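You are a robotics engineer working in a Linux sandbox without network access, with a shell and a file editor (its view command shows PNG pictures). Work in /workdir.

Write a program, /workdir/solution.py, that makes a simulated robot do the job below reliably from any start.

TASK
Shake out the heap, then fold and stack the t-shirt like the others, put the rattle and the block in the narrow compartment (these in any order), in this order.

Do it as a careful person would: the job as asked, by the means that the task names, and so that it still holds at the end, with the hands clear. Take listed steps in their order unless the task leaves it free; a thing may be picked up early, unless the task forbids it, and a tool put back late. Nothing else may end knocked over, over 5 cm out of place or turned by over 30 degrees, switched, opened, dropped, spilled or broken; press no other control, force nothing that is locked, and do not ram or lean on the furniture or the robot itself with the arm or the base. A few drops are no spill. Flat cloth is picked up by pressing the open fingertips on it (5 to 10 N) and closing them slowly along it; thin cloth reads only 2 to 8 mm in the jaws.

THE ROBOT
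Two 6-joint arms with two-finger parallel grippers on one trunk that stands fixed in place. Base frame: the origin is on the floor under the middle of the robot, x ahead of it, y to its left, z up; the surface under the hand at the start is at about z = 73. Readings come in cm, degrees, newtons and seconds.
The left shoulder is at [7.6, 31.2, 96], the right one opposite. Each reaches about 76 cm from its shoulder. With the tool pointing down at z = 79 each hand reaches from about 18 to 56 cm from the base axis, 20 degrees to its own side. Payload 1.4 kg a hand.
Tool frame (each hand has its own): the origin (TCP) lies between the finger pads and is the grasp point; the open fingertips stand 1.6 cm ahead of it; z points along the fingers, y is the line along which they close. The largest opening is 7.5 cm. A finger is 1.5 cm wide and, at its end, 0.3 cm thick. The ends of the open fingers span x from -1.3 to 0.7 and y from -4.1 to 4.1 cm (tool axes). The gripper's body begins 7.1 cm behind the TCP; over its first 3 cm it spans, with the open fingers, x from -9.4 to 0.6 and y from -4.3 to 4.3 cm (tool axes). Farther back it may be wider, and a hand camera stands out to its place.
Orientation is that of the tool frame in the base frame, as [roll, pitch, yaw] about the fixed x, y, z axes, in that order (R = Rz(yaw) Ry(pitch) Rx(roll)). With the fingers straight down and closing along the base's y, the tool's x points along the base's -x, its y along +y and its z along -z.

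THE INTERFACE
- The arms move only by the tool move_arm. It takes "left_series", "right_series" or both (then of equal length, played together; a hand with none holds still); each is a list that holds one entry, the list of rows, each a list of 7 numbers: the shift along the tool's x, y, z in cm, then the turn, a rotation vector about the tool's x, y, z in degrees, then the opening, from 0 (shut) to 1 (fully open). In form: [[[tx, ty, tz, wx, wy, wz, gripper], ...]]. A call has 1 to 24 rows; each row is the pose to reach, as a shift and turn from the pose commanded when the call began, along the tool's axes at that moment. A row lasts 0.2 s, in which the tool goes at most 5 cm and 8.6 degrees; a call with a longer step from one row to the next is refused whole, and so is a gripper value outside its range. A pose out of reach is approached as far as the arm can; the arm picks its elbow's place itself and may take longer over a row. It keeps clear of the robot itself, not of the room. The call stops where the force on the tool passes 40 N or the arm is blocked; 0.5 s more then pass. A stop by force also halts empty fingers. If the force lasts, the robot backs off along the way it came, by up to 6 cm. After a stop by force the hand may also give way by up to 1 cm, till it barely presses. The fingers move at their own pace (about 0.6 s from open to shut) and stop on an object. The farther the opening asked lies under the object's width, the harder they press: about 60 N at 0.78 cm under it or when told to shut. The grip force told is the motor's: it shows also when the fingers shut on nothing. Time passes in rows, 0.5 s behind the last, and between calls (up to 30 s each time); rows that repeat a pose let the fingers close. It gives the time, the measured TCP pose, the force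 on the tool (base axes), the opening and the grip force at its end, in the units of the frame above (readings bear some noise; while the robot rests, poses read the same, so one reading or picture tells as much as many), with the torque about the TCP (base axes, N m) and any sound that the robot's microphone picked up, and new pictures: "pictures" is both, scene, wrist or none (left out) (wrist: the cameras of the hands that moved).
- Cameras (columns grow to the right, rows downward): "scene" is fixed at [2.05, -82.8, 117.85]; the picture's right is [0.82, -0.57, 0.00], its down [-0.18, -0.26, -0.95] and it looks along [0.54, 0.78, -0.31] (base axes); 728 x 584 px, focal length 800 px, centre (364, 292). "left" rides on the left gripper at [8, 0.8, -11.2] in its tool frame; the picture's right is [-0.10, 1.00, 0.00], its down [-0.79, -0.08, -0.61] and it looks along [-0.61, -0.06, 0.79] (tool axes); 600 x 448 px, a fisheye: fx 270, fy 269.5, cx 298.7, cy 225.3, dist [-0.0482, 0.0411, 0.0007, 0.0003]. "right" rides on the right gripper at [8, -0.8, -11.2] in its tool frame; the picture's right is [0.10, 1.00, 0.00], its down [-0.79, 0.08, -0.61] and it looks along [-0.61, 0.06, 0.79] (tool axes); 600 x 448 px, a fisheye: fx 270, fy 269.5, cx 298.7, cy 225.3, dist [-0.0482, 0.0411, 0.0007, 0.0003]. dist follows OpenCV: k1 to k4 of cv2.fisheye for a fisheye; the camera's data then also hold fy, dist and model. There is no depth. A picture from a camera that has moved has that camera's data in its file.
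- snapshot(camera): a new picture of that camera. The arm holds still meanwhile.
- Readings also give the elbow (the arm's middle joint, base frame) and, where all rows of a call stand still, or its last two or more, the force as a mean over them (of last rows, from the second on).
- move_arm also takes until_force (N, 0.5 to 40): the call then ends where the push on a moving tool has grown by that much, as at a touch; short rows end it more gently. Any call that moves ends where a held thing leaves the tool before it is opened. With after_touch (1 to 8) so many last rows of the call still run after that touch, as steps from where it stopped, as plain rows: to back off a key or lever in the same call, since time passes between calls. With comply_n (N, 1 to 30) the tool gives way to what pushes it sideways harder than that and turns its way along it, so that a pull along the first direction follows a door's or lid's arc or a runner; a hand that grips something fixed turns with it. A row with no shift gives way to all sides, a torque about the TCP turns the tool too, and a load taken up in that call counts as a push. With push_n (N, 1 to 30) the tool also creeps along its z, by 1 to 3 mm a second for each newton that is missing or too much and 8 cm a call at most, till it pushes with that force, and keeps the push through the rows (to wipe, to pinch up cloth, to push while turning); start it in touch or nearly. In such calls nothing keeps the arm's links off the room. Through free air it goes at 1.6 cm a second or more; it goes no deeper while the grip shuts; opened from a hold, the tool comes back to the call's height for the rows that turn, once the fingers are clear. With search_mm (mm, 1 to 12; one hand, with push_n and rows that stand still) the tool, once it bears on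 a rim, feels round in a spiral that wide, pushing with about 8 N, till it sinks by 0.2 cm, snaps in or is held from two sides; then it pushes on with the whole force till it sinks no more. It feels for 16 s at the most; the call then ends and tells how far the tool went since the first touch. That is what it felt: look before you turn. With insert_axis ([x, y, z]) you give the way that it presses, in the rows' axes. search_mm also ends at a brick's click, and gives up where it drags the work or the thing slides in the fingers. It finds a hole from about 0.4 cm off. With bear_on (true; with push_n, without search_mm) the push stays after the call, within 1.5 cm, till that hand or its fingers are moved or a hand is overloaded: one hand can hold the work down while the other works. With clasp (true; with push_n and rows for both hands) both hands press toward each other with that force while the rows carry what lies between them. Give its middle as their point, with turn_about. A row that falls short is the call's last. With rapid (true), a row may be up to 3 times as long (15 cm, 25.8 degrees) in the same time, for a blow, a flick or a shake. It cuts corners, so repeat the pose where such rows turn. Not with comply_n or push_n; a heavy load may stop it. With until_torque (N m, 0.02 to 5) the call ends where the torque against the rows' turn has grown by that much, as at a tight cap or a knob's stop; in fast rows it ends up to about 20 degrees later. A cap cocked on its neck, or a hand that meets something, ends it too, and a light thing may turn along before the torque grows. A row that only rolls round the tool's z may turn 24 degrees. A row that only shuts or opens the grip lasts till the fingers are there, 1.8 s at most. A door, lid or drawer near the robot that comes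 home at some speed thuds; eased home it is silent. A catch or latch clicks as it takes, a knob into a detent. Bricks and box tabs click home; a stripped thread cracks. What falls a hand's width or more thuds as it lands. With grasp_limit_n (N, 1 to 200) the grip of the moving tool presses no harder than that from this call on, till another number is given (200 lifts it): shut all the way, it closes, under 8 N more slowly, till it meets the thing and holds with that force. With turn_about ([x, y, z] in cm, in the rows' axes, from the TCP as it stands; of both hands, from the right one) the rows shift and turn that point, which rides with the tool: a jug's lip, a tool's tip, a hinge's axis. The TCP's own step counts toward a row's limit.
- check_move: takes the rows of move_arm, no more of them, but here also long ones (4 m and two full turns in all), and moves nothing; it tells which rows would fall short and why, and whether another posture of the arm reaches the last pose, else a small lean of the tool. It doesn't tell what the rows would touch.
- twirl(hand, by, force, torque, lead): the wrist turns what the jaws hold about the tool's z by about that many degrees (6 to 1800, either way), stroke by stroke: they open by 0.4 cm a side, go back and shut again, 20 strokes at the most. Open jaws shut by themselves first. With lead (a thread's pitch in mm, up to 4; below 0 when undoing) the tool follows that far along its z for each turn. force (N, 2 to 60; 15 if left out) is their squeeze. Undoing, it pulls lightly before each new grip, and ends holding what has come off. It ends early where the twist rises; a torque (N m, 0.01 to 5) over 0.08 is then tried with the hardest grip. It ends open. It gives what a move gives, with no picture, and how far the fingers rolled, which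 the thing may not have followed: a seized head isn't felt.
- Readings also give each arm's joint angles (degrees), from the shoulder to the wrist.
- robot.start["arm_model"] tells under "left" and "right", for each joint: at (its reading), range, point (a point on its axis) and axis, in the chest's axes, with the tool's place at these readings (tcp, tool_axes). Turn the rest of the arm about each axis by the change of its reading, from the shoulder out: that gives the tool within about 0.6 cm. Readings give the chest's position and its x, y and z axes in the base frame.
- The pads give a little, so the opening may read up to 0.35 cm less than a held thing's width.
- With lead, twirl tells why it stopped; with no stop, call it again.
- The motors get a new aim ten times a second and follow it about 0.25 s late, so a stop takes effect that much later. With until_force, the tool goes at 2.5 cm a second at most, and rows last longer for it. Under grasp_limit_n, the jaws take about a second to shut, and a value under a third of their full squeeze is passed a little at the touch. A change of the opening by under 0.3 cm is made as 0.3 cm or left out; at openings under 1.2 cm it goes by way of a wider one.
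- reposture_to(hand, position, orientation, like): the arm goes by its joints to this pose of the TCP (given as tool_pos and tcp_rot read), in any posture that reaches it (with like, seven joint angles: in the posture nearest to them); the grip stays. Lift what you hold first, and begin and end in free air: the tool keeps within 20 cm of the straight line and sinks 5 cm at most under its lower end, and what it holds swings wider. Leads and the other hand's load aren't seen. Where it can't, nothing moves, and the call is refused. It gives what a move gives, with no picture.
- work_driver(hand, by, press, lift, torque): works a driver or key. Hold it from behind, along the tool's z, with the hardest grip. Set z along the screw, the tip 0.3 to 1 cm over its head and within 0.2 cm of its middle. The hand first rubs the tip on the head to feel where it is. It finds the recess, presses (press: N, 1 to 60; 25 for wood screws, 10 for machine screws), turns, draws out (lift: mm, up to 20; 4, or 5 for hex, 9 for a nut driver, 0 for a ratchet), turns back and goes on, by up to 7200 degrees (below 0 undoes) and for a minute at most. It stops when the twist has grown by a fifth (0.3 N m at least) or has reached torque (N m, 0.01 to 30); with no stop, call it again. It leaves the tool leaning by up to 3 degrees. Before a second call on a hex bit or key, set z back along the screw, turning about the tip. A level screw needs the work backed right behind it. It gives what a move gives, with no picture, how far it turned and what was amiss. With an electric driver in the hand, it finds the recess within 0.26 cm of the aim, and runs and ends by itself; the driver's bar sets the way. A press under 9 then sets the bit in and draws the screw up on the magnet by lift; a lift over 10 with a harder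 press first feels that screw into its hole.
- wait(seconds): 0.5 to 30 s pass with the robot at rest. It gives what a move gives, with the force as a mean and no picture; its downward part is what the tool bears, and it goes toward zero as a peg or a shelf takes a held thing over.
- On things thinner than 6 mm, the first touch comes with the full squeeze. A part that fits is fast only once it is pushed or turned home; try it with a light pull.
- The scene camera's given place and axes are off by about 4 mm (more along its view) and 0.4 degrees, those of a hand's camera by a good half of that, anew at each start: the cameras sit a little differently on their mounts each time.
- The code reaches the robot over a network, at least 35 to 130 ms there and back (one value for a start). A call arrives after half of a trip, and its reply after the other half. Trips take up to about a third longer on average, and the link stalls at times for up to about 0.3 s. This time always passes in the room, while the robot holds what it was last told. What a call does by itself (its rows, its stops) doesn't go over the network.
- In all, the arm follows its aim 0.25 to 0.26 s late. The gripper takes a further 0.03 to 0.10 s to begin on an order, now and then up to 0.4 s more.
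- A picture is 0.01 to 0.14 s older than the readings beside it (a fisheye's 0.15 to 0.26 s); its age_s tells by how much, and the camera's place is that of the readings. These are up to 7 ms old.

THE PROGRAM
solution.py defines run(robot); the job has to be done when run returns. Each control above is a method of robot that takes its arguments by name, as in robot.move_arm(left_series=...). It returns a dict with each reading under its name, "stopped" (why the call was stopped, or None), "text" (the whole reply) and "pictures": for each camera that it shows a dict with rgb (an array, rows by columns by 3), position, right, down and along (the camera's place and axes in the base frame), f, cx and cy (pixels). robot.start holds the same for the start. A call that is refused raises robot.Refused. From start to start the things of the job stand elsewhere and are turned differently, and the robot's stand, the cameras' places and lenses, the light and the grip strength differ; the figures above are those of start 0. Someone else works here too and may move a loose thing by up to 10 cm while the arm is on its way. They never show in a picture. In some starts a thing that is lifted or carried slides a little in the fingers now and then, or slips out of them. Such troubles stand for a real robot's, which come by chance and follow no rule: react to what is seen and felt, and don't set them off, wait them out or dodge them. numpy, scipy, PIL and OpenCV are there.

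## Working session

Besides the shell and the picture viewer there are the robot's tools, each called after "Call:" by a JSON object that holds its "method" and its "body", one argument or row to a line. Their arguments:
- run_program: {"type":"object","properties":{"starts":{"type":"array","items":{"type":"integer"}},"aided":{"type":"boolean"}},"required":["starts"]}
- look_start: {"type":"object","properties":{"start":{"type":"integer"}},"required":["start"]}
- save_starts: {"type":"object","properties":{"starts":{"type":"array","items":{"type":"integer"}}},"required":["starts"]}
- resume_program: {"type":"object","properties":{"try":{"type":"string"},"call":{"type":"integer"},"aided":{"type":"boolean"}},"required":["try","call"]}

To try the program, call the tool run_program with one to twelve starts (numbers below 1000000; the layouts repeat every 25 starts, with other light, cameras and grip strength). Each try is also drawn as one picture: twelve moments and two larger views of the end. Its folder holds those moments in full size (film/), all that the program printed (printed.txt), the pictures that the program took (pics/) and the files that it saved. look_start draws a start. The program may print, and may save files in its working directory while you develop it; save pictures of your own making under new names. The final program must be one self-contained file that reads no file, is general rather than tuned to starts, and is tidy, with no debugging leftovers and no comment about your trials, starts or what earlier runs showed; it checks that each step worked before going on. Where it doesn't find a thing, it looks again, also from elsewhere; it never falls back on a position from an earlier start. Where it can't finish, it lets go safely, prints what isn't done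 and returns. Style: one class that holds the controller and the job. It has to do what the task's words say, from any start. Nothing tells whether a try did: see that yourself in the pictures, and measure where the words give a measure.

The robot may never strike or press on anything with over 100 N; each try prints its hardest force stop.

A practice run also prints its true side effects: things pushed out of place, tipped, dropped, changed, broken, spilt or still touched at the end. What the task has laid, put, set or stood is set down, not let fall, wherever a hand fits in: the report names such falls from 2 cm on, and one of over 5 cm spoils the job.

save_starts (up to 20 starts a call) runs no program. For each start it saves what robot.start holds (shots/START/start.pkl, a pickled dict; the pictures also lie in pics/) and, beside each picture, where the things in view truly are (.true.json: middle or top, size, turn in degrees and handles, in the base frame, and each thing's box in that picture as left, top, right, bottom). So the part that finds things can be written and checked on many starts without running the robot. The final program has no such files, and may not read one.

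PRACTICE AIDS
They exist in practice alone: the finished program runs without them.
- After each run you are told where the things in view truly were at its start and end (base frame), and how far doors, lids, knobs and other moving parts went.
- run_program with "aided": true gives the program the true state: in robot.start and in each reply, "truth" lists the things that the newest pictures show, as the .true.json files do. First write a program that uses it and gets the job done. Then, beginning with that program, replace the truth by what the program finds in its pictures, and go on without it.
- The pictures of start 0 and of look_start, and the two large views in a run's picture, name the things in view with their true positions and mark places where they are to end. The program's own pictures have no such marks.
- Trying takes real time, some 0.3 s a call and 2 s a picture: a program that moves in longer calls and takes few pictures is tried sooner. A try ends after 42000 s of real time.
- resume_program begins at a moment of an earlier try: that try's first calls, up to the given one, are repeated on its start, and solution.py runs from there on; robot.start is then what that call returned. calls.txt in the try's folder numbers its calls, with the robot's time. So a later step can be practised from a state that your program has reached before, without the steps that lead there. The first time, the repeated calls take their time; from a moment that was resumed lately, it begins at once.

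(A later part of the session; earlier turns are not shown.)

```bash
cd /workdir/dev; cat s/p1.py
```

```text
"""Shake out, fold and stack a baby t-shirt, then put a rattle and a block in the tray.

Lengths are in cm and angles in degrees, in the base frame. A hand's pose is the
point between its fingertips together with the rotation matrix of its tool frame.
"""
from contextlib import suppress
from types import SimpleNamespace

import cv2
import numpy as np
from scipy.optimize import least_squares
from scipy.spatial.transform import Rotation

HANDS = ("left", "right")
SIDE = {"left": 1, "right": -1}
OTHER = {"left": "right", "right": "left"}
UP = np.array([0, 0, 1.0])
FAR = 999 * UP
DOWN = np.diag([-1.0, 1.0, -1.0])

# The robot. Points on a hand are given in tool axes, from its fingertips.
ROOT = {hand: np.array([6.0, 30.0 * SIDE[hand], 96.0]) for hand in HANDS}
JOINT_LOW = np.array([-145.0, -85, 5, -85, -84, -115])
JOINT_HIGH = np.array([145.0, 115, 170, 85, 84, 115])
FRICTION = np.array([0.12, 0.29, 0.16, 0.23, 0.2, 0.17])
TCP = np.array([0.3, 0, -1.6])
WRIST = np.array([-4.1, 0, -18.23])
FINGER_BALLS = np.array([[-2, 2.8, -5], [-2, -2.8, -5]])
HAND_BALLS = np.array([*FINGER_BALLS, [-8.1, 2.5, -8.9], [-8.1, -2.5, -8.9], [-4.1, 3.2, -10.6], [-4.1, -3.2, -10.6],
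                       [-4.1, 0, -14.1], [-4.1, 0, -18.6], [8.8, 0, -13.4]])
CAMERA_BALL = len(HAND_BALLS) - 1
BALL_RADII = np.array([1.8, 1.8, 1.3, 1.3, 2.2, 2.2, 3.2, 3.5, 1.5, 3.7, 4.5, 5, 5, 5, 5])
BEAM = (np.array([4.0, 0, 83]), np.eye(3), np.array([12.0, 44, 3]))
BEAM_OUTLINE = (BEAM[0], np.array([1.0, 0, 0]), 2 * BEAM[2])
JAWS = 7.5
NO_ROOM = 450

# The things. Flat sizes are (depth away from the robot, width).
TABLE_Z, RIM_Z, PILE_Z = 73.0, 75.6, 77.4
TABLE_SIZE = np.array([52.0, 120.0])
TRAY_SIZE = np.array([34.5, 25.0])
PILE_SIZE = np.array([19.9, 18.0])
PILE_IN_TRAY, COMPARTMENT_IN_TRAY = -4.9, 12.9
MIDDLE_Z = {"rattle": 74.6, "block": 74.9, "heap": 75.0, "pile": PILE_Z}
TOYS = {"rattle": SimpleNamespace(size=np.array([11.4, 3.8, 3.3]), opening=0.55, grip_z=73.4, width=1.2, place=3.9),
        "block": SimpleNamespace(size=np.array([3.8, 3.8, 3.8]), opening=0.9, grip_z=74.0, width=3.8, place=-6.4)}
HALF_SHIRT = np.array([(4.8, 0), (14.6, 0), (14.6, 8), (14.6, 16), (20, 22.8), (23, 29), (13, 35), (4.8, 38.5)])
SHIRT = np.vstack([HALF_SHIRT, HALF_SHIRT[::-1] * [-1, 1]])
COLLAR_OUTLINE = np.array([(0, 0.2), (2, 0.4), (3.5, 0.9), (4.5, 1.4), (5.5, 1.0), (7, 0.1)])
STROKES = [SimpleNamespace(start=(-2.8, 10), end=(-5, 39), z=74.05, opens=[(-6, 34.5), (-11, 31)]),
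           SimpleNamespace(start=(-2, 15), end=(21, 33.5), z=74.38, opens=[(11, 31), (17, 27)]),
           SimpleNamespace(start=(2, 21.5), end=(6.5, 38), z=74.05, opens=[(6, 34.5)]),
           SimpleNamespace(start=(0, 17), end=(-21, 33.5), z=74.38, opens=[(-16, 26)])]

# The plan view on which pictures are measured.
CELLS_PER_CM = 4
GRID = np.stack(np.meshgrid(np.arange(-40, 120, 1 / CELLS_PER_CM), np.arange(-120, 100, 1 / CELLS_PER_CM),
                            [0], indexing="ij"), -1)[:, :, 0].astype(np.float32)


def unit(v):
    return v / (np.linalg.norm(v, axis=-1, keepdims=True) + 1e-12)


def length(v):
    """Horizontal length."""
    return np.hypot(v[..., 0], v[..., 1])


def azimuth(v):
    return np.degrees(np.arctan2(v[..., 1], v[..., 0]))


def toward(angle):
    """Horizontal unit vector with this azimuth."""
    angle = np.radians(angle)
    return np.stack([np.cos(angle), np.sin(angle), 0 * angle], -1)


def left_of(v):
    return np.cross(UP, v)


def at(point, z):
    """The same point at another height."""
    return point * np.array([1, 1, 0]) + z * UP


def nearer(point, middle, radius):
    """The point, drawn level toward a middle till it lies within a radius of it."""
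    return point - unit(at(point - middle, 0)) * max(0, length(point - middle) - radius)


def wrap(angle, period=360):
    return (angle + period / 2) % period - period / 2


def turn(axes, *angles):
    """Rotation matrices for turns about fixed axes, one after the other."""
    angles = np.stack(np.broadcast_arrays(*angles), -1)
    turns = Rotation.from_euler(axes, angles.reshape(-1, len(axes)), degrees=True)
    return turns.as_matrix().reshape(*angles.shape[:-1], 3, 3)


def about(vector):
    return Rotation.from_rotvec(vector, degrees=True).as_matrix()


def rotation_vector(matrix):
    return Rotation.from_matrix(matrix).as_rotvec(degrees=True)


def tool(yaw, lean, spin=0):
    """Fingers down, spun about themselves, then leaning toward the azimuth yaw."""
    return turn("zyz", spin, -np.asarray(lean), yaw) @ DOWN


def combinations(*choices):
    return [axis.ravel() for axis in np.meshgrid(*choices, indexing="ij")]


def spot(frame, right, ahead, z=TABLE_Z):
    """A point given in a flat frame, which is a pair of origin and direction ahead."""
    origin, along = frame
    return at(origin + np.asarray(ahead)[..., None] * along - np.asarray(right)[..., None] * left_of(along), z)


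def within(frame, points):
    """How far points lie to the right and ahead in a flat frame."""
    origin, along = frame
    return (origin - points) @ left_of(along), (points - origin) @ along


def ring(middle, radius):
    return middle + radius * toward(np.arange(0, 360, 45))


def corners(middle, along, size):
    """Corners of a flat rectangle, in order round it."""
    return np.array([middle + (along * i * size[0] + left_of(along) * j * size[1]) / 2
                     for i, j in ((1, 1), (1, -1), (-1, -1), (-1, 1))])


def perimeter(polygon, count):
    """About so many points round a polygon."""
    return np.concatenate(np.linspace(polygon, np.roll(polygon, 1, 0), count // len(polygon), endpoint=False))


def outside(points, middle, along, size):
    """How far points lie outside a flat rectangle; negative inside it."""
    x = np.abs(((points - middle) * along).sum(-1)) - size[0] / 2
    y = np.abs(((points - middle) * left_of(along)).sum(-1)) - size[1] / 2
    return np.hypot(np.maximum(x, 0), np.maximum(y, 0)) + np.minimum(np.maximum(x, y), 0)


def farthest(points, direction, band=0.5):
    """The middle of a shape's outermost end in a direction."""
    direction = unit(direction)
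    reach = points @ direction
    middle = points[reach > reach.max() - band].mean(0)
    return middle + direction * (reach.max() - middle @ direction)


def strain(margins):
    """A cost that grows fast as any of the margins, in cm, runs out."""
    return np.exp(-np.array(margins) / 2).sum(0)


def hover(tips, rots):
    """Where a hand waits before a grip, with the thing in its camera's view."""
    return tips - 6 * rots[..., 2] + 4 * UP


def forward(q):
    """Pose of an ideal arm's hand, from the arm's root."""
    q2, q3, q4 = np.radians(np.cumsum(q[1:4]) - [0, 90, 180])
    out = 2 + 26.4 * np.sin(q2) + 24.5 * np.cos(q3) + 6 * np.sin(q3) - 7.4 * np.sin(q4)
    up = 26.4 * np.cos(q2) - 24.5 * np.sin(q3) + 6 * np.cos(q3) - 7.4 * np.cos(q4)
    rot = turn("yz", np.degrees(q4), q[0]) @ turn("zx", q[5], q[4]) @ DOWN
    return toward(q[0]) * out + UP * up - rot @ WRIST, rot


def inverse(tips, rots):
    """Joint angles of an ideal arm for a stack of poses, and whether the arm is long enough."""
    wrist = tips + rots @ WRIST
    yaw = np.arctan2(wrist[:, 1], wrist[:, 0])
    c, s, m = np.cos(yaw)[:, None], np.sin(yaw)[:, None], rots @ DOWN
    out, side, up = c * m[:, 0] + s * m[:, 1], c * m[:, 1] - s * m[:, 0], m[:, 2]
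    pitch = np.arctan2(out[:, 2], up[:, 2])
    roll, spin = np.arcsin(np.clip(-side[:, 2], -1, 1)), np.arctan2(side[:, 0], side[:, 1])
    r, z = length(wrist) - 2 + 7.4 * np.sin(pitch), wrist[:, 2] + 7.4 * np.cos(pitch)
    upper, lower = 26.4, np.hypot(24.5, 6)
    stretch = (r * r + z * z - upper ** 2 - lower ** 2) / (2 * upper * lower)
    bend = np.arccos(np.clip(stretch, -1, 1))
    q2 = np.arctan2(r, z) - np.arctan2(lower * np.sin(bend), upper + lower * np.cos(bend))
    q3 = bend + np.arctan2(6, 24.5)
    q = np.degrees(np.stack([yaw, q2, q3, wrap(pitch - q2 - q3 + np.pi, 2 * np.pi), roll, spin], 1))
    return q, (np.abs(stretch) < 0.945) & (length(wrist) > 11)


def sag(q):
    """How far the joints give under the arm's weight, which their readings don't show."""
    q = np.radians(q.T)
    return np.array([0 * q[0], 0.7 * np.sin(q[1]), 0 * q[2], np.sin(q[1] + q[2] + q[3]),
                     -0.6 * np.sin(q[4]), 0 * q[5]]).T


def arm_balls(tips, rots, q):
    """Middles of the balls that cover a hand and its forearm, from the arm's root."""
    out, q2 = toward(q[:, 0]), np.radians(q[:, 1:2])
    pitch = np.radians(q[:, 1:4].sum(1, keepdims=True) - 180)
    wrist = tips + rots @ WRIST
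    joint = wrist + 7.4 * (np.sin(pitch) * out + np.cos(pitch) * UP)
    motor = wrist + 5.3 * (np.cos(pitch) * out - np.sin(pitch) * UP)
    elbow = (2 + 26.4 * np.sin(q2)) * out + 26.4 * np.cos(q2) * UP
    hand = np.atleast_2d(tips)[:, None] + HAND_BALLS @ rots.transpose(0, 2, 1)
    arm = np.stack([motor, joint, (2 * joint + elbow) / 3, (joint + 2 * elbow) / 3, elbow, 0.6 * elbow], 1)
    return np.concatenate([hand, arm], 1)


def arms_gap(balls, others):
    """The least gap between two arms' balls."""
    squares = ((balls ** 2).sum(-1)[..., None] + (others ** 2).sum(-1)[..., None, :]
               - 2 * balls @ np.swapaxes(others, -1, -2))
    return (np.sqrt(np.abs(squares)) - BALL_RADII[:, None] - BALL_RADII).min((-2, -1))


def lens(picture, angle):
    """Distance from a picture's centre, in focal lengths, at which a ray at this angle (rad) lands."""
    if "dist" not in picture:
        return np.tan(np.minimum(angle, 1.4))
    return angle * np.polyval([*picture["dist"][::-1], 1], angle * angle)


def to_pixels(picture, rays):
    off = length(rays) + 1e-9
    scale = picture["f"] * lens(picture, np.arctan2(off, rays[..., 2])) / off
    return (rays[..., :2] * scale[..., None] + [picture["cx"], picture["cy"]]).astype(np.float32)


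def to_rays(picture, pixels):
    off = (pixels - np.array([picture["cx"], picture["cy"]])) / picture["f"]
    angles = np.linspace(0, 1.4, 200)
    angle = np.interp(length(off), lens(picture, angles), angles)[..., None]
    return np.concatenate([unit(off) * np.sin(angle), np.cos(angle)], -1)


def commonest(values, low, high):
    counts, edges = np.histogram(values, 60, (low, high))
    return edges[np.convolve(counts, np.hanning(9), "same").argmax():][:2].mean()


def morph(mask, operation, radius):
    disc = cv2.getStructuringElement(cv2.MORPH_ELLIPSE, (2 * radius + 1,) * 2)
    return cv2.morphologyEx(mask.astype(np.uint8), operation, disc) > 0


def outlines(mask):
    """The outlines of a mask's patches, the largest first."""
    found = cv2.findContours(mask.astype(np.uint8), cv2.RETR_EXTERNAL, cv2.CHAIN_APPROX_NONE)[0]
    return [outline[:, 0] for outline in sorted(found, key=cv2.contourArea, reverse=True)]


def filled(shape, patches):
    return cv2.drawContours(np.zeros(shape, np.uint8), patches, -1, 1, -1) > 0


def grown(seeds, mask):
    """The patches of a mask that hold a seed."""
    labels = cv2.connectedComponents(mask.astype(np.uint8))[1]
    return mask & np.isin(labels, labels[seeds & mask])


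def centroid(outline):
    """Middle and area of a flat outline."""
    moments = cv2.moments(outline[:, :2].astype(np.float32))
    area = moments["m00"] + 1e-9
    return np.array([moments["m10"] / area, moments["m01"] / area, outline[0, 2]]), area


def fit_rectangle(evidence, size, around, angles):
    """Middle and direction of the rectangle, near a point, across whose edges evidence falls off most."""
    steps = np.arange(-0.85 * max(size), 0.85 * max(size), 1 / CELLS_PER_CM)
    near = np.hypot(steps, steps[:, None]) < 0.3 * max(size)
    fits = []
    for angle in angles:
        along, across = toward(angle), toward(angle + 90)
        first = (around + steps[0] * (along + across) - GRID[0, 0]) * CELLS_PER_CM
        turned = cv2.warpAffine(evidence.astype(np.float32), np.c_[across, along, first][1::-1],
                                (len(steps),) * 2, flags=cv2.INTER_LINEAR | cv2.WARP_INVERSE_MAP)
        inner, exact, outer = (cv2.boxFilter(turned, -1, [int(side * CELLS_PER_CM) | 1 for side in size[::-1] + more],
                                             normalize=False, borderType=cv2.BORDER_CONSTANT) for more in (-6, 0, 6))
        score = cv2.GaussianBlur(2.05 * exact - inner - outer, (0, 0), 2) * near
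        i, j = np.unravel_index(score.argmax(), score.shape)
        fits.append((score[i, j], at(around, 0) + steps[i] * along + steps[j] * across, along))
    return max(fits, key=lambda fit: fit[0])[1:]


class GiftPacker:
    """The controller and the job. A step that finds it has failed raises RuntimeError."""

    def __init__(self, robot):
        self.robot = robot
        self.troubles = RuntimeError, robot.Refused
        self.reading = robot.start
        self.aim = {hand: self.read_pose(hand) for hand in HANDS}
        self.aim_in_doubt = False
        self.opening = {hand: min(1.0, self.width(hand) / JAWS) for hand in HANDS}
        self.joint_error = {hand: np.zeros(6) for hand in HANDS}
        self.root = dict(ROOT)
        self.mount = {hand: self.camera_mount(hand) for hand in HANDS}
        self.glare = dict.fromkeys(HANDS, 0.0)
        self.table = None
        self.tray = None
        self.home = None
        self.heap = None
        self.toys = {}
        self.stacked = False
        self.deviations = turn("zxy", *combinations(range(-90, 91, 15), range(-45, 46, 15), range(-98, 43, 7)))

    # ---- The arms ----

    def read_pose(self, hand):
        rot = turn("xyz", *self.reading[hand + "_tcp_rot"])
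        return self.reading[hand + "_tool_pos"] - rot @ TCP, rot

    def width(self, hand):
        return self.reading[hand + "_grip_width"]

    def joints(self, hand, measured=False):
        tip, rot = self.read_pose(hand) if measured else self.aim[hand]
        return inverse(tip - ROOT[hand], rot[None])[0][0]

    def pose(self, hand, q=None):
        """Where a hand truly is at these joint readings (by default, the commanded ones)."""
        q = self.joints(hand) if q is None else q
        tip, rot = forward(q + self.joint_error[hand] + sag(q))
        return tip + self.root[hand], rot

    def measured(self, hand):
        return self.pose(hand, self.joints(hand, measured=True))[0]

    def room(self, hand, tips, rots):
        """For a stack of true poses: joint readings, the arm's balls, and their clearance."""
        true_q, reached = inverse(tips - self.root[hand], rots)
        q = true_q - self.joint_error[hand] - sag(true_q)
        balls = self.root[hand] + arm_balls(tips - self.root[hand], rots, true_q)
        gap = balls[..., 2] - TABLE_Z - 0.5
        gap[:, CAMERA_BALL] = np.minimum(gap[:, CAMERA_BALL], np.linalg.norm(balls[:, CAMERA_BALL] - ROOT[hand], axis=1) - 11)
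        boxes = [(*BEAM, 3.8)]
        if self.table is not None:
            gap = np.minimum(gap, self.from_wall(balls) - 1.0)
        if self.tray is not None:
            axes = turn("z", azimuth(self.tray[1]))
            boxes += [(spot(self.tray, 0, 0), axes, [*TRAY_SIZE / 2, 3.5], 0.7),
                      (spot(self.tray, 0, PILE_IN_TRAY), axes, [*PILE_SIZE / 2, 4.5 + 3.5 * self.stacked], 0.7)]
        boxes += [(middle, turn("z", azimuth(along)), TOYS[name].size / 2, 0.7) for name, (middle, along) in self.toys.items()]
        for middle, axes, half, margin in boxes:
            beyond = np.maximum(np.abs((balls - middle) @ axes) - half, 0)
            gap = np.minimum(gap, np.linalg.norm(beyond, axis=2) - margin)
        reached &= np.all((q >= JOINT_LOW) & (q <= JOINT_HIGH), 1)
        return q, balls, np.where(reached, (gap - BALL_RADII)[:, len(FINGER_BALLS):].min(1), -99.0)

    def from_wall(self, points):
        return (self.table[0] - points) @ self.table[1] + TABLE_SIZE[0] / 2

    def balls(self, hand):
        tip, rot = self.pose(hand)
        return self.room(hand, tip, rot[None])[1][0]

    def postures(self, hand, poses, others):
        """Joint readings and balls along poses, whose rotations may bend to stay in reach and clear."""
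        last, total, trail = self.joints(hand)[None], np.zeros(1), []
        for (tip, rot), other in zip(poses, others):
            heading = turn("z", azimuth(tip - ROOT[hand]))
            rots = heading @ self.deviations @ (heading.T @ rot)
            q, balls, gap = self.room(hand, tip, rots)
            if gap.max() < -1.5:
                raise RuntimeError(f"the {hand} arm has no room at {np.round(tip)}")
            off = 3 - np.einsum("nij,ij->n", rots, rot)
            cost = off + 100 * np.minimum(gap, 0) ** 2 + np.minimum(arms_gap(balls, other) - 4, 0) ** 2 * 5
            if len(trail) == len(poses) - 1:
                cost += 20 * off + 20 * (off > 1e-6)
            best = np.argsort(cost)[:200]
            moves = total + 4 * (np.radians(q[best, None] - last) ** 2).sum(2)
            trail.append((q[best], balls[best], moves.argmin(1)))
            last, total = q[best], moves.min(1) + cost[best]
        choice, chosen = total.argmin(), []
        for q, balls, before in reversed(trail):
            chosen.insert(0, (q[choice], balls[choice]))
            choice = before[choice]
        return [np.array(column) for column in zip(*chosen)]

    def send(self, rows, **options):
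        """Command each hand's list of poses, as they are read. Returns whether all were reached."""
        count = len(next(iter(rows.values())))
        for first in range(0, count, 24):
            series = {}
            for hand, poses in rows.items():
                tip0, rot0 = self.aim[hand]
                series[hand + "_series"] = [[
                    np.r_[rot0.T @ (tip + rot @ TCP - tip0) - TCP, rotation_vector(rot0.T @ rot),
                          self.opening[hand]].tolist() for tip, rot in poses[first:first + 24]]]
            self.reading = self.robot.move_arm(**series, **options)
            short = {key.split()[0]: str(note) for key, note in self.reading.items() if "out of reach" in key}
            cut = self.reading["stopped"] or any("short by 0.0 cm" not in note for note in short.values())
            for hand, poses in rows.items():
                (tip, rot), read = poses[first:first + 24][-1], self.read_pose(hand)
                kept = read[1] if hand in short else rot
                self.aim[hand] = read if cut else (tip + (rot - kept) @ TCP, kept)
            self.aim_in_doubt |= bool(cut or short)
            if self.reading["stopped"]:
                self.aim = {hand: self.read_pose(hand) for hand in HANDS}
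                raise RuntimeError(f"a move was stopped: {self.reading['stopped']}")
            if cut:
                return False
        return True

    def drive(self, courses, step, swivel=8.0):
        """Go through joint readings, ahead of the joints' friction, by at most step cm and swivel degrees a row."""
        courses = {hand: np.vstack([self.joints(hand), q]) for hand, q in courses.items()}
        marks = np.arange(len(next(iter(courses.values()))))
        for q in courses.values():
            q[1:-1] += FRICTION * np.tanh(q[2:] - q[1:-1])

        def poses(hand, times):
            between = np.array([np.interp(times, marks, joint) for joint in courses[hand].T]).T
            heights = np.interp(times, marks, [forward(q)[0][2] for q in courses[hand]])
            return [(ROOT[hand] + at(tip, z), rot) for (tip, rot), z in zip(map(forward, between), heights)]

        times, need = np.linspace(0, marks[-1], 6 * marks[-1] + 1), 1e-6
        for hand in courses:
            tips, rots = map(np.array, zip(*poses(hand, times)))
            swivels = rotation_vector(rots[1:] @ rots[:-1].transpose(0, 2, 1))
            need = np.maximum(need, np.linalg.norm([np.diff(tips, axis=0) / step, swivels / swivel], axis=2).max(0))
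        rows = np.r_[0, np.cumsum(need)]
        times = np.interp(np.linspace(0, rows[-1], int(np.ceil(rows[-1])) + 1)[1:], rows, times)
        if not self.send({hand: poses(hand, times) for hand in courses}):
            if swivel < 3:
                raise RuntimeError("an arm could not follow its way")
            nearest = sum(np.abs(q - self.joints(hand)).sum(1) for hand, q in courses.items()).argmin()
            self.drive({hand: q[min(nearest + 1, marks[-1]):] for hand, q in courses.items()}, step * 0.6, swivel * 0.6)

    def trace(self, stations, step=4.5):
        """Move in straight lines through stations, each a dict of the hands' true poses."""
        last = {hand: self.pose(hand) for hand in stations[0]}
        dense = {hand: [] for hand in last}
        for station in stations:
            changes = {hand: (tip - last[hand][0], rotation_vector(rot @ last[hand][1].T))
                       for hand, (tip, rot) in station.items()}
            count = 1 + int(max(np.linalg.norm([shift / 7, swivel / 25], axis=1).max()
                                for shift, swivel in changes.values()))
            for hand, (shift, swivel) in changes.items():
                dense[hand] += [(self.within_reach(hand, last[hand][0] + shift * t), about(swivel * t) @ last[hand][1])
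                                for t in np.arange(1, count + 1) / count]
            last = station
        order = sorted(dense, key=lambda hand: -max(length(tip - ROOT[hand]) for tip, _ in dense[hand]))
        others = [self.balls(OTHER[order[0]]) + FAR * (len(order) - 1)] * len(dense[order[0]])
        courses = {}
        for hand in order + order[:len(order) - 1]:
            courses[hand], others = self.postures(hand, dense[hand], others)
        self.drive(courses, step)

    def within_reach(self, hand, tip, margin=2):
        """The nearest point that the hand gets to, with a margin to the wall."""
        if self.table is not None:
            tip = tip - self.table[1] * max(0, margin - self.from_wall(tip))
        return nearer(tip, self.root[hand], np.interp(tip[2], [74, 90, 105, 115], [72.5, 76, 76, 73.5]))

    def ground(self, point, radius=0):
        """Height of the table, or of the pile if that lies within a radius of the point."""
        if self.tray is None or outside(point, *self.pile(), PILE_SIZE) > radius:
            return TABLE_Z
        return PILE_Z + 3 * self.stacked

    def pile(self):
        return spot(self.tray, 0, PILE_IN_TRAY), self.tray[1]

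    def route(self, ends, lead, height):
        """Close stations between joint readings, over what lies between. With a lead, that side's hand goes first."""
        count = 3 * (1 + int((1 + abs(lead)) * max(np.abs(b - a).max() for a, b in ends.values()) / 18))
        stations = [{} for _ in range(count)]
        for hand, (a, b) in ends.items():
            start, end = self.pose(hand, a)[0], self.pose(hand, b)[0]
            clear = min(height, min(start[2], end[2]) + length(end - start))
            times = (1 + abs(lead)) * np.arange(1, count + 1) / count + min(0, lead * SIDE[hand])
            for station, t in zip(stations, np.clip(times, 0, 1)):
                tip, rot = self.pose(hand, a + (b - a) * t)
                if 0 < t < 1:
                    tip = self.within_reach(hand, at(tip, max(tip[2], clear, self.ground(tip, 12) + 5)), 8)
                station[hand] = tip, rot
        return stations

    def apart(self, station):
        """The gap between the arms at a station; a hand that it doesn't name stays where it is."""
        poses = {hand: station.get(hand) or self.pose(hand) for hand in HANDS}
        return arms_gap(*(self.room(hand, tip, rot[None])[1][0] for hand, (tip, rot) in poses.items()))

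    def travel(self, goals, height=91):
        """Go to poses in free air, joint by joint, with the timing that keeps the arms apart."""
        ends = {hand: (self.joints(hand), self.postures(hand, [goal], [self.balls(hand) + FAR])[0][0])
                for hand, goal in goals.items()}
        routes = []
        for lead in (0, 0.5, -0.5, 1, -1) if len(goals) == 2 else (0,):
            stations = self.route(ends, lead, height)
            routes.append((min(map(self.apart, stations)), stations[2::3]))
            if routes[-1][0] > min(8, self.apart({}), self.apart(stations[-1])) - 0.5:
                break
        self.trace(max(routes, key=lambda route: route[0])[1])
        if self.aim_in_doubt and any([self.regain(hand) for hand in goals]):
            self.trace([goals])

    def regain(self, hand):
        """If a free hand isn't where it was sent, as may happen after a cut move, count on from where it is."""
        (tip, rot), read = self.aim[hand], self.read_pose(hand)
        astray = np.linalg.norm(read[0] - tip) > 1 or np.linalg.norm(rotation_vector(read[1] @ rot.T)) > 2
        if astray:
            self.aim[hand] = read
        return astray

    def ease(self, hand):
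        """Back an arm away from whatever it has come too close to."""
        for _ in range(4):
            q = self.joints(hand) + np.stack(combinations(*[(0, -5, 5)] * 4, [0], [0]), 1)
            tips, rots = map(np.array, zip(*(self.pose(hand, joints) for joints in q)))
            _, balls, gap = self.room(hand, tips, rots)
            score = (np.minimum(arms_gap(balls, self.balls(OTHER[hand])), 7) + np.minimum(gap, 0.5)
                     + np.minimum(tips[:, 2] - tips[0, 2], 0) - 0.05 * np.linalg.norm(tips - tips[0], axis=1))
            if score.argmax() == 0:
                break
            self.drive({hand: q[[score.argmax()]]}, 2.5)

    def reach(self, goals):
        """Travel to goals, with a hand that has none out of the way."""
        idle = [hand for hand in HANDS
                if hand not in goals and np.linalg.norm(self.pose(hand)[0] - self.rest(hand)[0]) > 5]
        if goals or idle:
            self.travel({**goals, **{hand: self.rest(hand) for hand in idle}})

    @staticmethod
    def rest(hand):
        return ROOT[hand] + 22 * toward(25 * SIDE[hand]) + 7 * UP, tool(25 * SIDE[hand], 20)

    def shift(self, hands, *offsets, step=4.0):
        """Move hands through offsets from where they are, as far as possible without turning them."""
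        poses = {hand: self.pose(hand) for hand in hands}
        self.trace([{hand: (tip + offset, rot) for hand, (tip, rot) in poses.items()} for offset in offsets], step)

    def jaws(self, hands, opening):
        self.opening.update({hand: opening for hand in hands})
        self.send({hand: [self.aim[hand]] for hand in hands})

    def settle(self, tips):
        """Make up for the soft joints, so that the fingertips rest where they should."""
        self.trace([{hand: (self.pose(hand)[0] + np.clip(tip - self.measured(hand), -1.2, 1.2), self.pose(hand)[1])
                     for hand, tip in tips.items()}])

    def crowding(self, hand, points, rots):
        """For each rotation, a cost that rises with a twisted wrist and with lack of room at the points."""
        rooms = [self.room(hand, point, rots) for point in points]
        return 0.1 * np.abs(rooms[0][0][:, 5]) - 100 * np.minimum(np.min([gap for _, _, gap in rooms], 0), 0)

    def choose(self, options):
        """Given each hand's (points, rotations, costs), the best rotations with the arms apart, and their cost."""
        costs, rots, balls = [], [], []
        for hand, (points, candidates, cost) in options.items():
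            cost = cost + self.crowding(hand, points, candidates)
            best = np.argsort(cost)[np.unique(np.geomspace(1, max(1, np.sum(cost < 400)), 200).astype(int)) - 1]
            costs.append(cost[best])
            rots.append(candidates[best])
            balls.append([self.room(hand, point[best] if point.ndim > 1 else point, candidates[best])[1] for point in points])
        total = costs[0]
        if len(options) == 2:
            gap = np.min([arms_gap(mine[:, None], other) for mine, other in zip(*balls)], 0)
            total = costs[0][:, None] + costs[1] + 20 * np.maximum(4.5 - gap, 0) ** 2
        chosen = np.unravel_index(total.argmin(), total.shape)
        return {hand: candidates[i] for hand, candidates, i in zip(options, rots, chosen)}, total.min()

    def bent(self, hand, points, rot, hinge):
        """Options for a hand that holds cloth: near a rotation, turning about the hinge rather than twisting it."""
        heading = turn("z", azimuth(points[0] - ROOT[hand]))
        turns = heading @ self.deviations @ heading.T
        twist = np.degrees(np.arccos(np.clip(turns @ hinge @ hinge, -1, 1)))
        return points, turns @ rot, twist ** 2 / 50 + 0.3 * np.linalg.norm(rotation_vector(turns), axis=1)

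    @staticmethod
    def level(point, closing, slack, lean, outward=0 * UP):
        """Options for jaws that close level, about along the azimuth closing, with their middle outward of a point."""
        side, off, leans = combinations((90, -90), range(-slack, slack + 1, 5), range(-30, 51, 4))
        rots = tool(closing + side + off, leans)
        tips = point + rots[:, :, 1] * (rots[:, :, 1] @ outward)[:, None]
        cost = 0.5 * np.abs(leans - lean) + 10 * np.maximum(leans - 42, 0) + 60 * (off / max(slack, 1)) ** 2
        return [tips, tips + 7.3 * UP], rots, cost
```

```bash
cd /workdir/dev; cat s/p2.py
```

```text
    # ---- Seeing ----

    def camera_mount(self, hand):
        """The place and axes of a hand's camera, in tool axes."""
        picture, (tip, rot) = self.reading["pictures"][hand], self.read_pose(hand)
        return (picture["position"] - tip) @ rot, np.array([picture[key] for key in ("right", "down", "along")]) @ rot

    def camera(self, view):
        (eye, axes), (tip, rot) = self.mount[view.hand], self.pose(view.hand, view.joints)
        return tip + rot @ eye, axes @ rot.T

    def on_plane(self, view, pixels, z):
        eye, axes = self.camera(view)
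        rays = to_rays(view.picture, pixels) @ axes
        return eye + rays * (z - eye[2]) / np.minimum(rays[..., 2:], -1e-3)

    def from_above(self, view, z, *masks):
        """Masks of a picture on the plan view, for things at height z."""
        eye, axes = self.camera(view)
        pixels = to_pixels(view.picture, (GRID + np.float32(z * UP - eye)) @ np.float32(axes.T))
        return [cv2.remap(mask.astype(np.float32), pixels, None, cv2.INTER_LINEAR) > 0.5 for mask in masks]

    def unhidden(self, view, pixels):
        """The part of a picture in which neither the hand nor the robot's beam is in the way."""
        free = np.ones(pixels.shape[:2], np.uint8)
        eye, axes = self.mount[view.hand]
        free[length(pixels - [view.picture["cx"], view.picture["cy"]]) > 290] = 0
        free[296:, 100:500] = 0
        for side in (1, -1):
            finger = np.array([[x, side * (self.width(view.hand) / 2 + y), z]
                               for xs, ys, z in (((-1.2, 1.2), (-0.3, 0.7), 0.3), ((-9.3, 1.1), (-0.3, 3), -8.7))
                               for x in xs for y in ys])
            cv2.fillConvexPoly(free, cv2.convexHull(np.int32(to_pixels(view.picture, (finger - eye) @ axes.T))), 0)
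        for z in (80, 83, 86):
            if z < self.camera(view)[0][2]:
                free[outside(self.on_plane(view, pixels, z), *BEAM_OUTLINE) < 1] = 0
        return free > 0

    def interpret(self, hand, picture):
        """Sort a picture's pixels by their colour against that of the table, which is grey."""
        view = SimpleNamespace(hand=hand, picture=picture, joints=self.joints(hand, measured=True))
        pixels = np.dstack(np.indices(picture["rgb"].shape[:2])[::-1])
        ground = self.on_plane(view, pixels, TABLE_Z)
        view.seen = self.unhidden(view, pixels)
        zone = view.seen & (length(ground) < 72 if self.table is None else outside(ground, *self.table, TABLE_SIZE) < 0)
        zone = zone if zone.sum() > 500 else view.seen
        logs = np.log(cv2.GaussianBlur(picture["rgb"].astype(np.float32), (0, 0), 1.0) + 6)
        light, red, blue = logs[..., 1], logs[..., 0] - logs[..., 1], logs[..., 2] - logs[..., 1]
        green = -0.62 * red - 0.38 * blue
        lit = zone & (light > np.percentile(light[zone], 95) - 0.9) & (logs.min(2) < np.log(250))
        grey = lit & (np.abs(green - commonest(green[lit & (red - blue < 0.3)], -0.12, 0.075)) < 0.02)
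        grey = grey & (red - blue < np.percentile((red - blue)[grey], 15) + 0.06) if grey.any() else zone
        view.glare = max(0, abs(np.exp(np.median(light[grey])) - 127) - 63)
        light, red, blue, green = (channel - np.median(channel[grey]) for channel in (light, red, blue, green))
        bright = view.seen & (light > -1.6)
        view.table = view.seen & (np.abs(red) < 0.06) & (np.abs(blue) < 0.06) & (np.abs(light + 0.15) < 0.5)
        view.warm = red - blue > 0.035
        clipped, cool = logs > np.log(250), (red < -0.02) & (blue < 0.1)
        sure = cool & (green > 0.07) | clipped[..., 1] & (red < -0.035)
        paled = green > np.interp(light - np.percentile(light[zone], 99), [-0.16, -0.04], [0.07, 0.015])
        view.cloth = grown(sure, bright & (sure | cool & paled & ~clipped[..., 0]))
        view.blue = bright & (blue - red > 0.45) & (blue > 0.1)
        view.red = bright & (red > 0.3) & (red + blue > 0.05)
        view.reddish = bright & (red > 0.11)
        view.wood = bright & (red > 0.08) & (blue < -0.17) & ~view.red
        view.pink = bright & (red > 0.11) & (red + blue > 0.03) & (light > -0.6)
        return view

    def look(self, hands):
        """Fresh views from resting hands; the best of a few where they are badly exposed."""
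        views = {hand: [] for hand in hands}
        for _ in range(3):
            self.send({hand: [self.aim[hand]] for hand in hands}, pictures="wrist")
            for hand in hands:
                views[hand].append(self.interpret(hand, self.reading["pictures"][hand]))
                self.glare[hand] += 0.3 * (views[hand][-1].glare - self.glare[hand])
            best = [min(views[hand], key=lambda view: view.glare) for hand in hands]
            if all(view.glare < 20 for view in best):
                break
        return best

    def viewpoint(self, hand, points):
        """The cost and pose of a hand's steepest and closest free view of a polygon."""
        points = perimeter(points, 32)
        picture, (eye, axes) = self.robot.start["pictures"][hand], self.mount[hand]
        middle = (points.max(0) + points.min(0)) / 2
        heading = azimuth(middle - ROOT[hand])
        back, height, roll, spin = combinations(range(-16, 57, 8), range(20, 57, 4), range(-24, 25, 12), range(-120, 121, 15))
        eyes = middle - back[:, None] * toward(heading) + height[:, None] * UP
        rots = turn("z", heading) @ turn("xzy", roll, spin, -np.degrees(np.arctan2(back, height))) @ DOWN @ turn("y", 16)
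        tips = eyes - rots @ eye
        q, _, gap = self.room(hand, tips, rots)
        blocked = (gap < 1) | (self.from_wall(tips) < 4) | (tips[:, 2] < 88) | (q[:, 2] < 42)
        x, y = (to_pixels(picture, (points - eyes[:, None]) @ rots @ axes.T) - [picture["cx"], picture["cy"]]).T
        spare = np.min([y + 220, 285 - np.hypot(x, y), np.clip(1.7 * np.abs(x) - 85, -47, 70) - y], (0, 1))
        cost = (np.maximum(20 - spare, 0) + 30 * np.abs(back) / height + 0.3 * height
                + 0.1 * np.abs(roll) + 0.04 * np.abs(spin) + 1e3 * blocked)
        return cost.min(), (tips[cost.argmin()], rots[cost.argmin()])

    def view_of(self, points, hands=HANDS):
        options = {hand: self.viewpoint(hand, points) for hand in hands}
        hand = min(hands, key=lambda hand: options[hand][0] + 0.7 * self.glare[hand])
        self.opening[hand] = 0.0
        self.reach({hand: options[hand][1]})
        return self.look([hand])[0]

    def survey(self, sweep=0):
        """Views over all that lies before the robot; another sweep looks from other places."""
        views = []
        self.opening = dict.fromkeys(HANDS, 0.0)
        for stop in (((10, 20), (35, 25)), ((-15, 30), (-5, 25)), ((-40, 25), (-35, 5))):
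            self.travel({hand: (ROOT[hand] + 23 * toward(heading - 12 * sweep) + (12 - 4 * sweep) * UP,
                                tool(heading - 12 * sweep, lean, 25 * sweep)) for hand, (heading, lean) in zip(HANDS, stop)})
            views += self.look(HANDS)
        return views

    def patches(self, view, mask, z, ground=None):
        """Outlines, at height z, of the patches that are wholly in view and lie on the given ground."""
        found = []
        for outline in outlines(mask)[:8]:
            patch = filled(mask.shape, [cv2.convexHull(outline)])
            ring = morph(patch, cv2.MORPH_DILATE, 7) & ~morph(patch, cv2.MORPH_DILATE, 3)
            inside = outline.min() > 1 and np.all(outline.max(0) < np.array(mask.shape[::-1]) - 2)
            whole = inside and len(outline) > 12 and view.seen[morph(patch, cv2.MORPH_DILATE, 2)].all()
            if whole and (ground is None or ground[ring].mean() > 0.35):
                found.append(self.on_plane(view, outline, z))
        return [outline for outline in found if self.table is None
                or outside(outline.mean(0), *self.table, TABLE_SIZE) < 2]

    def see_rattle(self, view, ground):
        """Middle and direction of the rattle, whose ends are two blue knobs."""
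        knobs = map(centroid, self.patches(view, morph(view.blue, cv2.MORPH_CLOSE, 1), MIDDLE_Z["rattle"], ground))
        knobs = [middle for middle, area in knobs if 4 < area < 60]
        pairs = [(a, b) for i, a in enumerate(knobs) for b in knobs[:i] if 5.5 < length(a - b) < 11.5]
        return next((((a + b) / 2, unit(a - b)) for a, b in pairs), None)

    def see_block(self, view, ground):
        """Middle and direction of the block: what its outline covers at both its foot and its top."""
        eye, z = self.camera(view)[0], MIDDLE_Z["block"]
        blurred = self.patches(view, morph(grown(view.red, view.reddish), cv2.MORPH_CLOSE, 3), z, view.table)
        for outline in blurred + self.patches(view, morph(view.red, cv2.MORPH_CLOSE, 3), z, ground):
            foot, top = (cv2.convexHull(np.float32(outline + (eye - outline) * rise / (eye[2] - z))[:, :2].copy())
                         for rise in (-1.8, 1.8))
            area, square = cv2.intersectConvexConvex(foot, top)
            if 7 < area < 30:
                _, sides, angle = cv2.minAreaRect(square)
                if max(sides) < 1.7 * min(sides):
                    rays = unit(outline - eye)
                    ray = rays.max(0) + rays.min(0)
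                    return eye + ray * (z - eye[2]) / ray[2], toward(angle)
        return None

    def see_toys(self, view, ground):
        found = {"rattle": self.see_rattle(view, ground), "block": self.see_block(view, ground)}
        return {name: toy for name, toy in found.items() if toy is not None}

    def landmarks(self, view):
        found = {name: toy[0] for name, toy in self.see_toys(view, view.table).items()}
        for name, mask in (("heap", view.cloth), ("pile", view.pink)):
            for middle, area in map(centroid, self.patches(view, morph(mask, cv2.MORPH_OPEN, 1), MIDDLE_Z[name])[:2]):
                if 180 < area < 520:
                    found[name] = middle
        return {name: middle for name, middle in found.items() if length(middle) < 110}

    def calibrate(self, views):
        """Find the joints' offsets that make all views agree on where the things lie."""
        sights = []
        for view in views:
            eye, axes = self.camera(view)
            sights.append({name: (middle, axes @ unit(middle - eye)) for name, middle in self.landmarks(view).items()})
        names = sorted({name for sight in sights for name in sight})
        guesses = [np.median([sight[name][0] for sight in sights if name in sight], 0) for name in names]
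        usual = np.array([0.0, 45, 75, 60, 0, 0])
        spread = np.r_[[0.5, 0.7, 0.9, 2.7, 1.2, 2.0, 0.35, 0.3, 0.25] * 2, [20] * 2 * len(names)]

        def misfit(scaled):
            x = scaled * spread
            for hand, errors in zip(HANDS, (x[:9], x[9:18])):
                self.joint_error[hand] = errors[:6]
                self.root[hand] = ROOT[hand] + errors[6:] + forward(usual)[0] - forward(usual + errors[:6] + sag(usual))[0]
            places = {name: guess + np.r_[shift, 0] for name, guess, shift in zip(names, guesses, x[18:].reshape(-1, 2))}
            misses = [scaled]
            for view, sight in zip(views, sights):
                eye, axes = self.camera(view)
                for name, (_, ray) in sight.items():
                    miss = np.degrees(axes @ unit(places[name] - eye) - ray) / (0.25 if name in TOYS else 0.5)
                    misses.append(miss / (1 + miss @ miss / 9) ** 0.4)
            return np.concatenate(misses)

        misfit(least_squares(misfit, np.zeros(len(spread)), ftol=1e-4, max_nfev=40).x)
        return dict(zip(names, guesses))

    def see_table(self, views, around):
        """Middle of the table and the direction of the wall behind it."""
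        top = seen = 0
        for view in views:
            masks = self.from_above(view, TABLE_Z, view.table & ~view.warm | view.cloth | view.blue, view.seen)
            top, seen = top + masks[0], seen + masks[1]
        evidence = (2 * top - seen) / np.maximum(seen, 1.5)
        rough = azimuth(fit_rectangle(evidence, TABLE_SIZE, around, range(-84, 85, 4))[1])
        return fit_rectangle(evidence, TABLE_SIZE, around, rough + np.arange(-3, 3.1, 0.5))

    def see_tray(self, views):
        """Middle of the tray and the direction of its narrow compartment, or None."""
        evidence = wood = pile = 0
        for view in views:
            body = morph(view.wood | view.pink | view.red, cv2.MORPH_OPEN, 1)
            foot, bare_foot = self.from_above(view, TABLE_Z, body, view.table)
            top, bare_top, wooden, soft = self.from_above(view, RIM_Z, body, view.table, view.wood, view.pink | view.cloth)
            evidence = evidence + 1.0 * (foot & top) - 1.0 * (bare_foot | bare_top)
            wood, pile = wood | wooden, pile | soft
        solid = morph((evidence > 0) & (outside(GRID, *self.table, TABLE_SIZE) < -0.5), cv2.MORPH_CLOSE, 3)
        body = filled(solid.shape, [cv2.convexHull(outline) for outline in outlines(solid)[:1]])
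        wood, pile = GRID[body & (wood > 0)], GRID[body & (pile > 0)]
        if min(len(wood), len(pile)) < 40 * CELLS_PER_CM ** 2:
            return None
        evidence = np.where(body & (evidence >= 0), 1.0, -1.0 * (evidence < 0) * ~morph(body, cv2.MORPH_ERODE, 8))
        rough = azimuth(wood.mean(0) - pile.mean(0))
        rough = azimuth(fit_rectangle(evidence, TRAY_SIZE, GRID[body].mean(0), rough + np.arange(-60, 61, 5))[1])
        return fit_rectangle(evidence, TRAY_SIZE, GRID[body].mean(0), rough + np.arange(-4, 4.1, 0.5))

    def see_cloth(self, area, z, hands=HANDS):
        """The points of the plan view that the shirt covers, taking its edges to lie at height z."""
        for _ in range(3):
            view = self.view_of(area, hands)
            mask, seen = self.from_above(view, z, view.cloth, view.seen)
            parts = outlines(morph(mask & (outside(GRID, *self.table, TABLE_SIZE) < 2), cv2.MORPH_OPEN, 1))
            mask = filled(mask.shape, [part for part in parts if cv2.contourArea(part) > 0.15 * cv2.contourArea(parts[0])])
            found = mask.sum() > 120 * CELLS_PER_CM ** 2
            if found and seen[morph(mask, cv2.MORPH_DILATE, 1)].all():
                break
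            area = 1.25 * (area - area.mean(0)) + at((GRID[mask] if found else area).mean(0), z)
        if not found:
            raise RuntimeError("the shirt is not in view")
        return GRID[mask].astype(float)

    def see_pile(self, view):
        """Middle and direction of the pile's top shirt, or of its place in the tray where glare hides it."""
        expected = self.pile()
        pink, seen = self.from_above(view, PILE_Z, view.pink, view.seen)
        evidence = (2.0 * pink - seen) * (outside(GRID, *expected, PILE_SIZE) < 6)
        if np.count_nonzero(evidence > 0) < 265 * CELLS_PER_CM ** 2:
            return expected
        body = fit_rectangle(evidence, PILE_SIZE - 1, expected[0], azimuth(expected[1]) + np.arange(-8, 9, 1))
        return spot(body, 0, 0.4), body[1]

    def note_toys(self, views):
        """Remember where the toys lie on the table, each from the steepest view of it."""
        sights = [(length(toy[0] - self.camera(view)[0]), name, toy)
                  for view in views for name, toy in self.see_toys(view, view.table).items()]
        self.toys.update({name: toy for _, name, toy in sorted(sights, key=lambda sight: -sight[0])})

    def take_stock(self):
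        """Calibrate the arms and find the table, the heap, the tray and the toys."""
        views = []
        for sweep in (0, 1, -1):
            views += self.survey(sweep)
            things = self.calibrate(views)
            if "heap" in things:
                self.table = self.see_table(views, things["heap"])
                self.tray = self.see_tray(views)
                self.note_toys(views)
            if self.tray is not None and len(self.toys) == len(TOYS):
                break
        if self.tray is None:
            raise RuntimeError("the heap or the tray was not found")
        close = self.view_of(at(corners(*self.tray, TRAY_SIZE + 6), RIM_Z), ["right"])
        views += [close] + [self.view_of(ring(things["heap"], 16), [hand]) for hand in HANDS[::-1]]
        self.heap = self.calibrate(views).get("heap", things["heap"])
        self.table = self.see_table(views, self.heap)
        self.home = self.tray = self.see_tray([close]) or self.see_tray(views) or self.tray
        self.note_toys(views)
```

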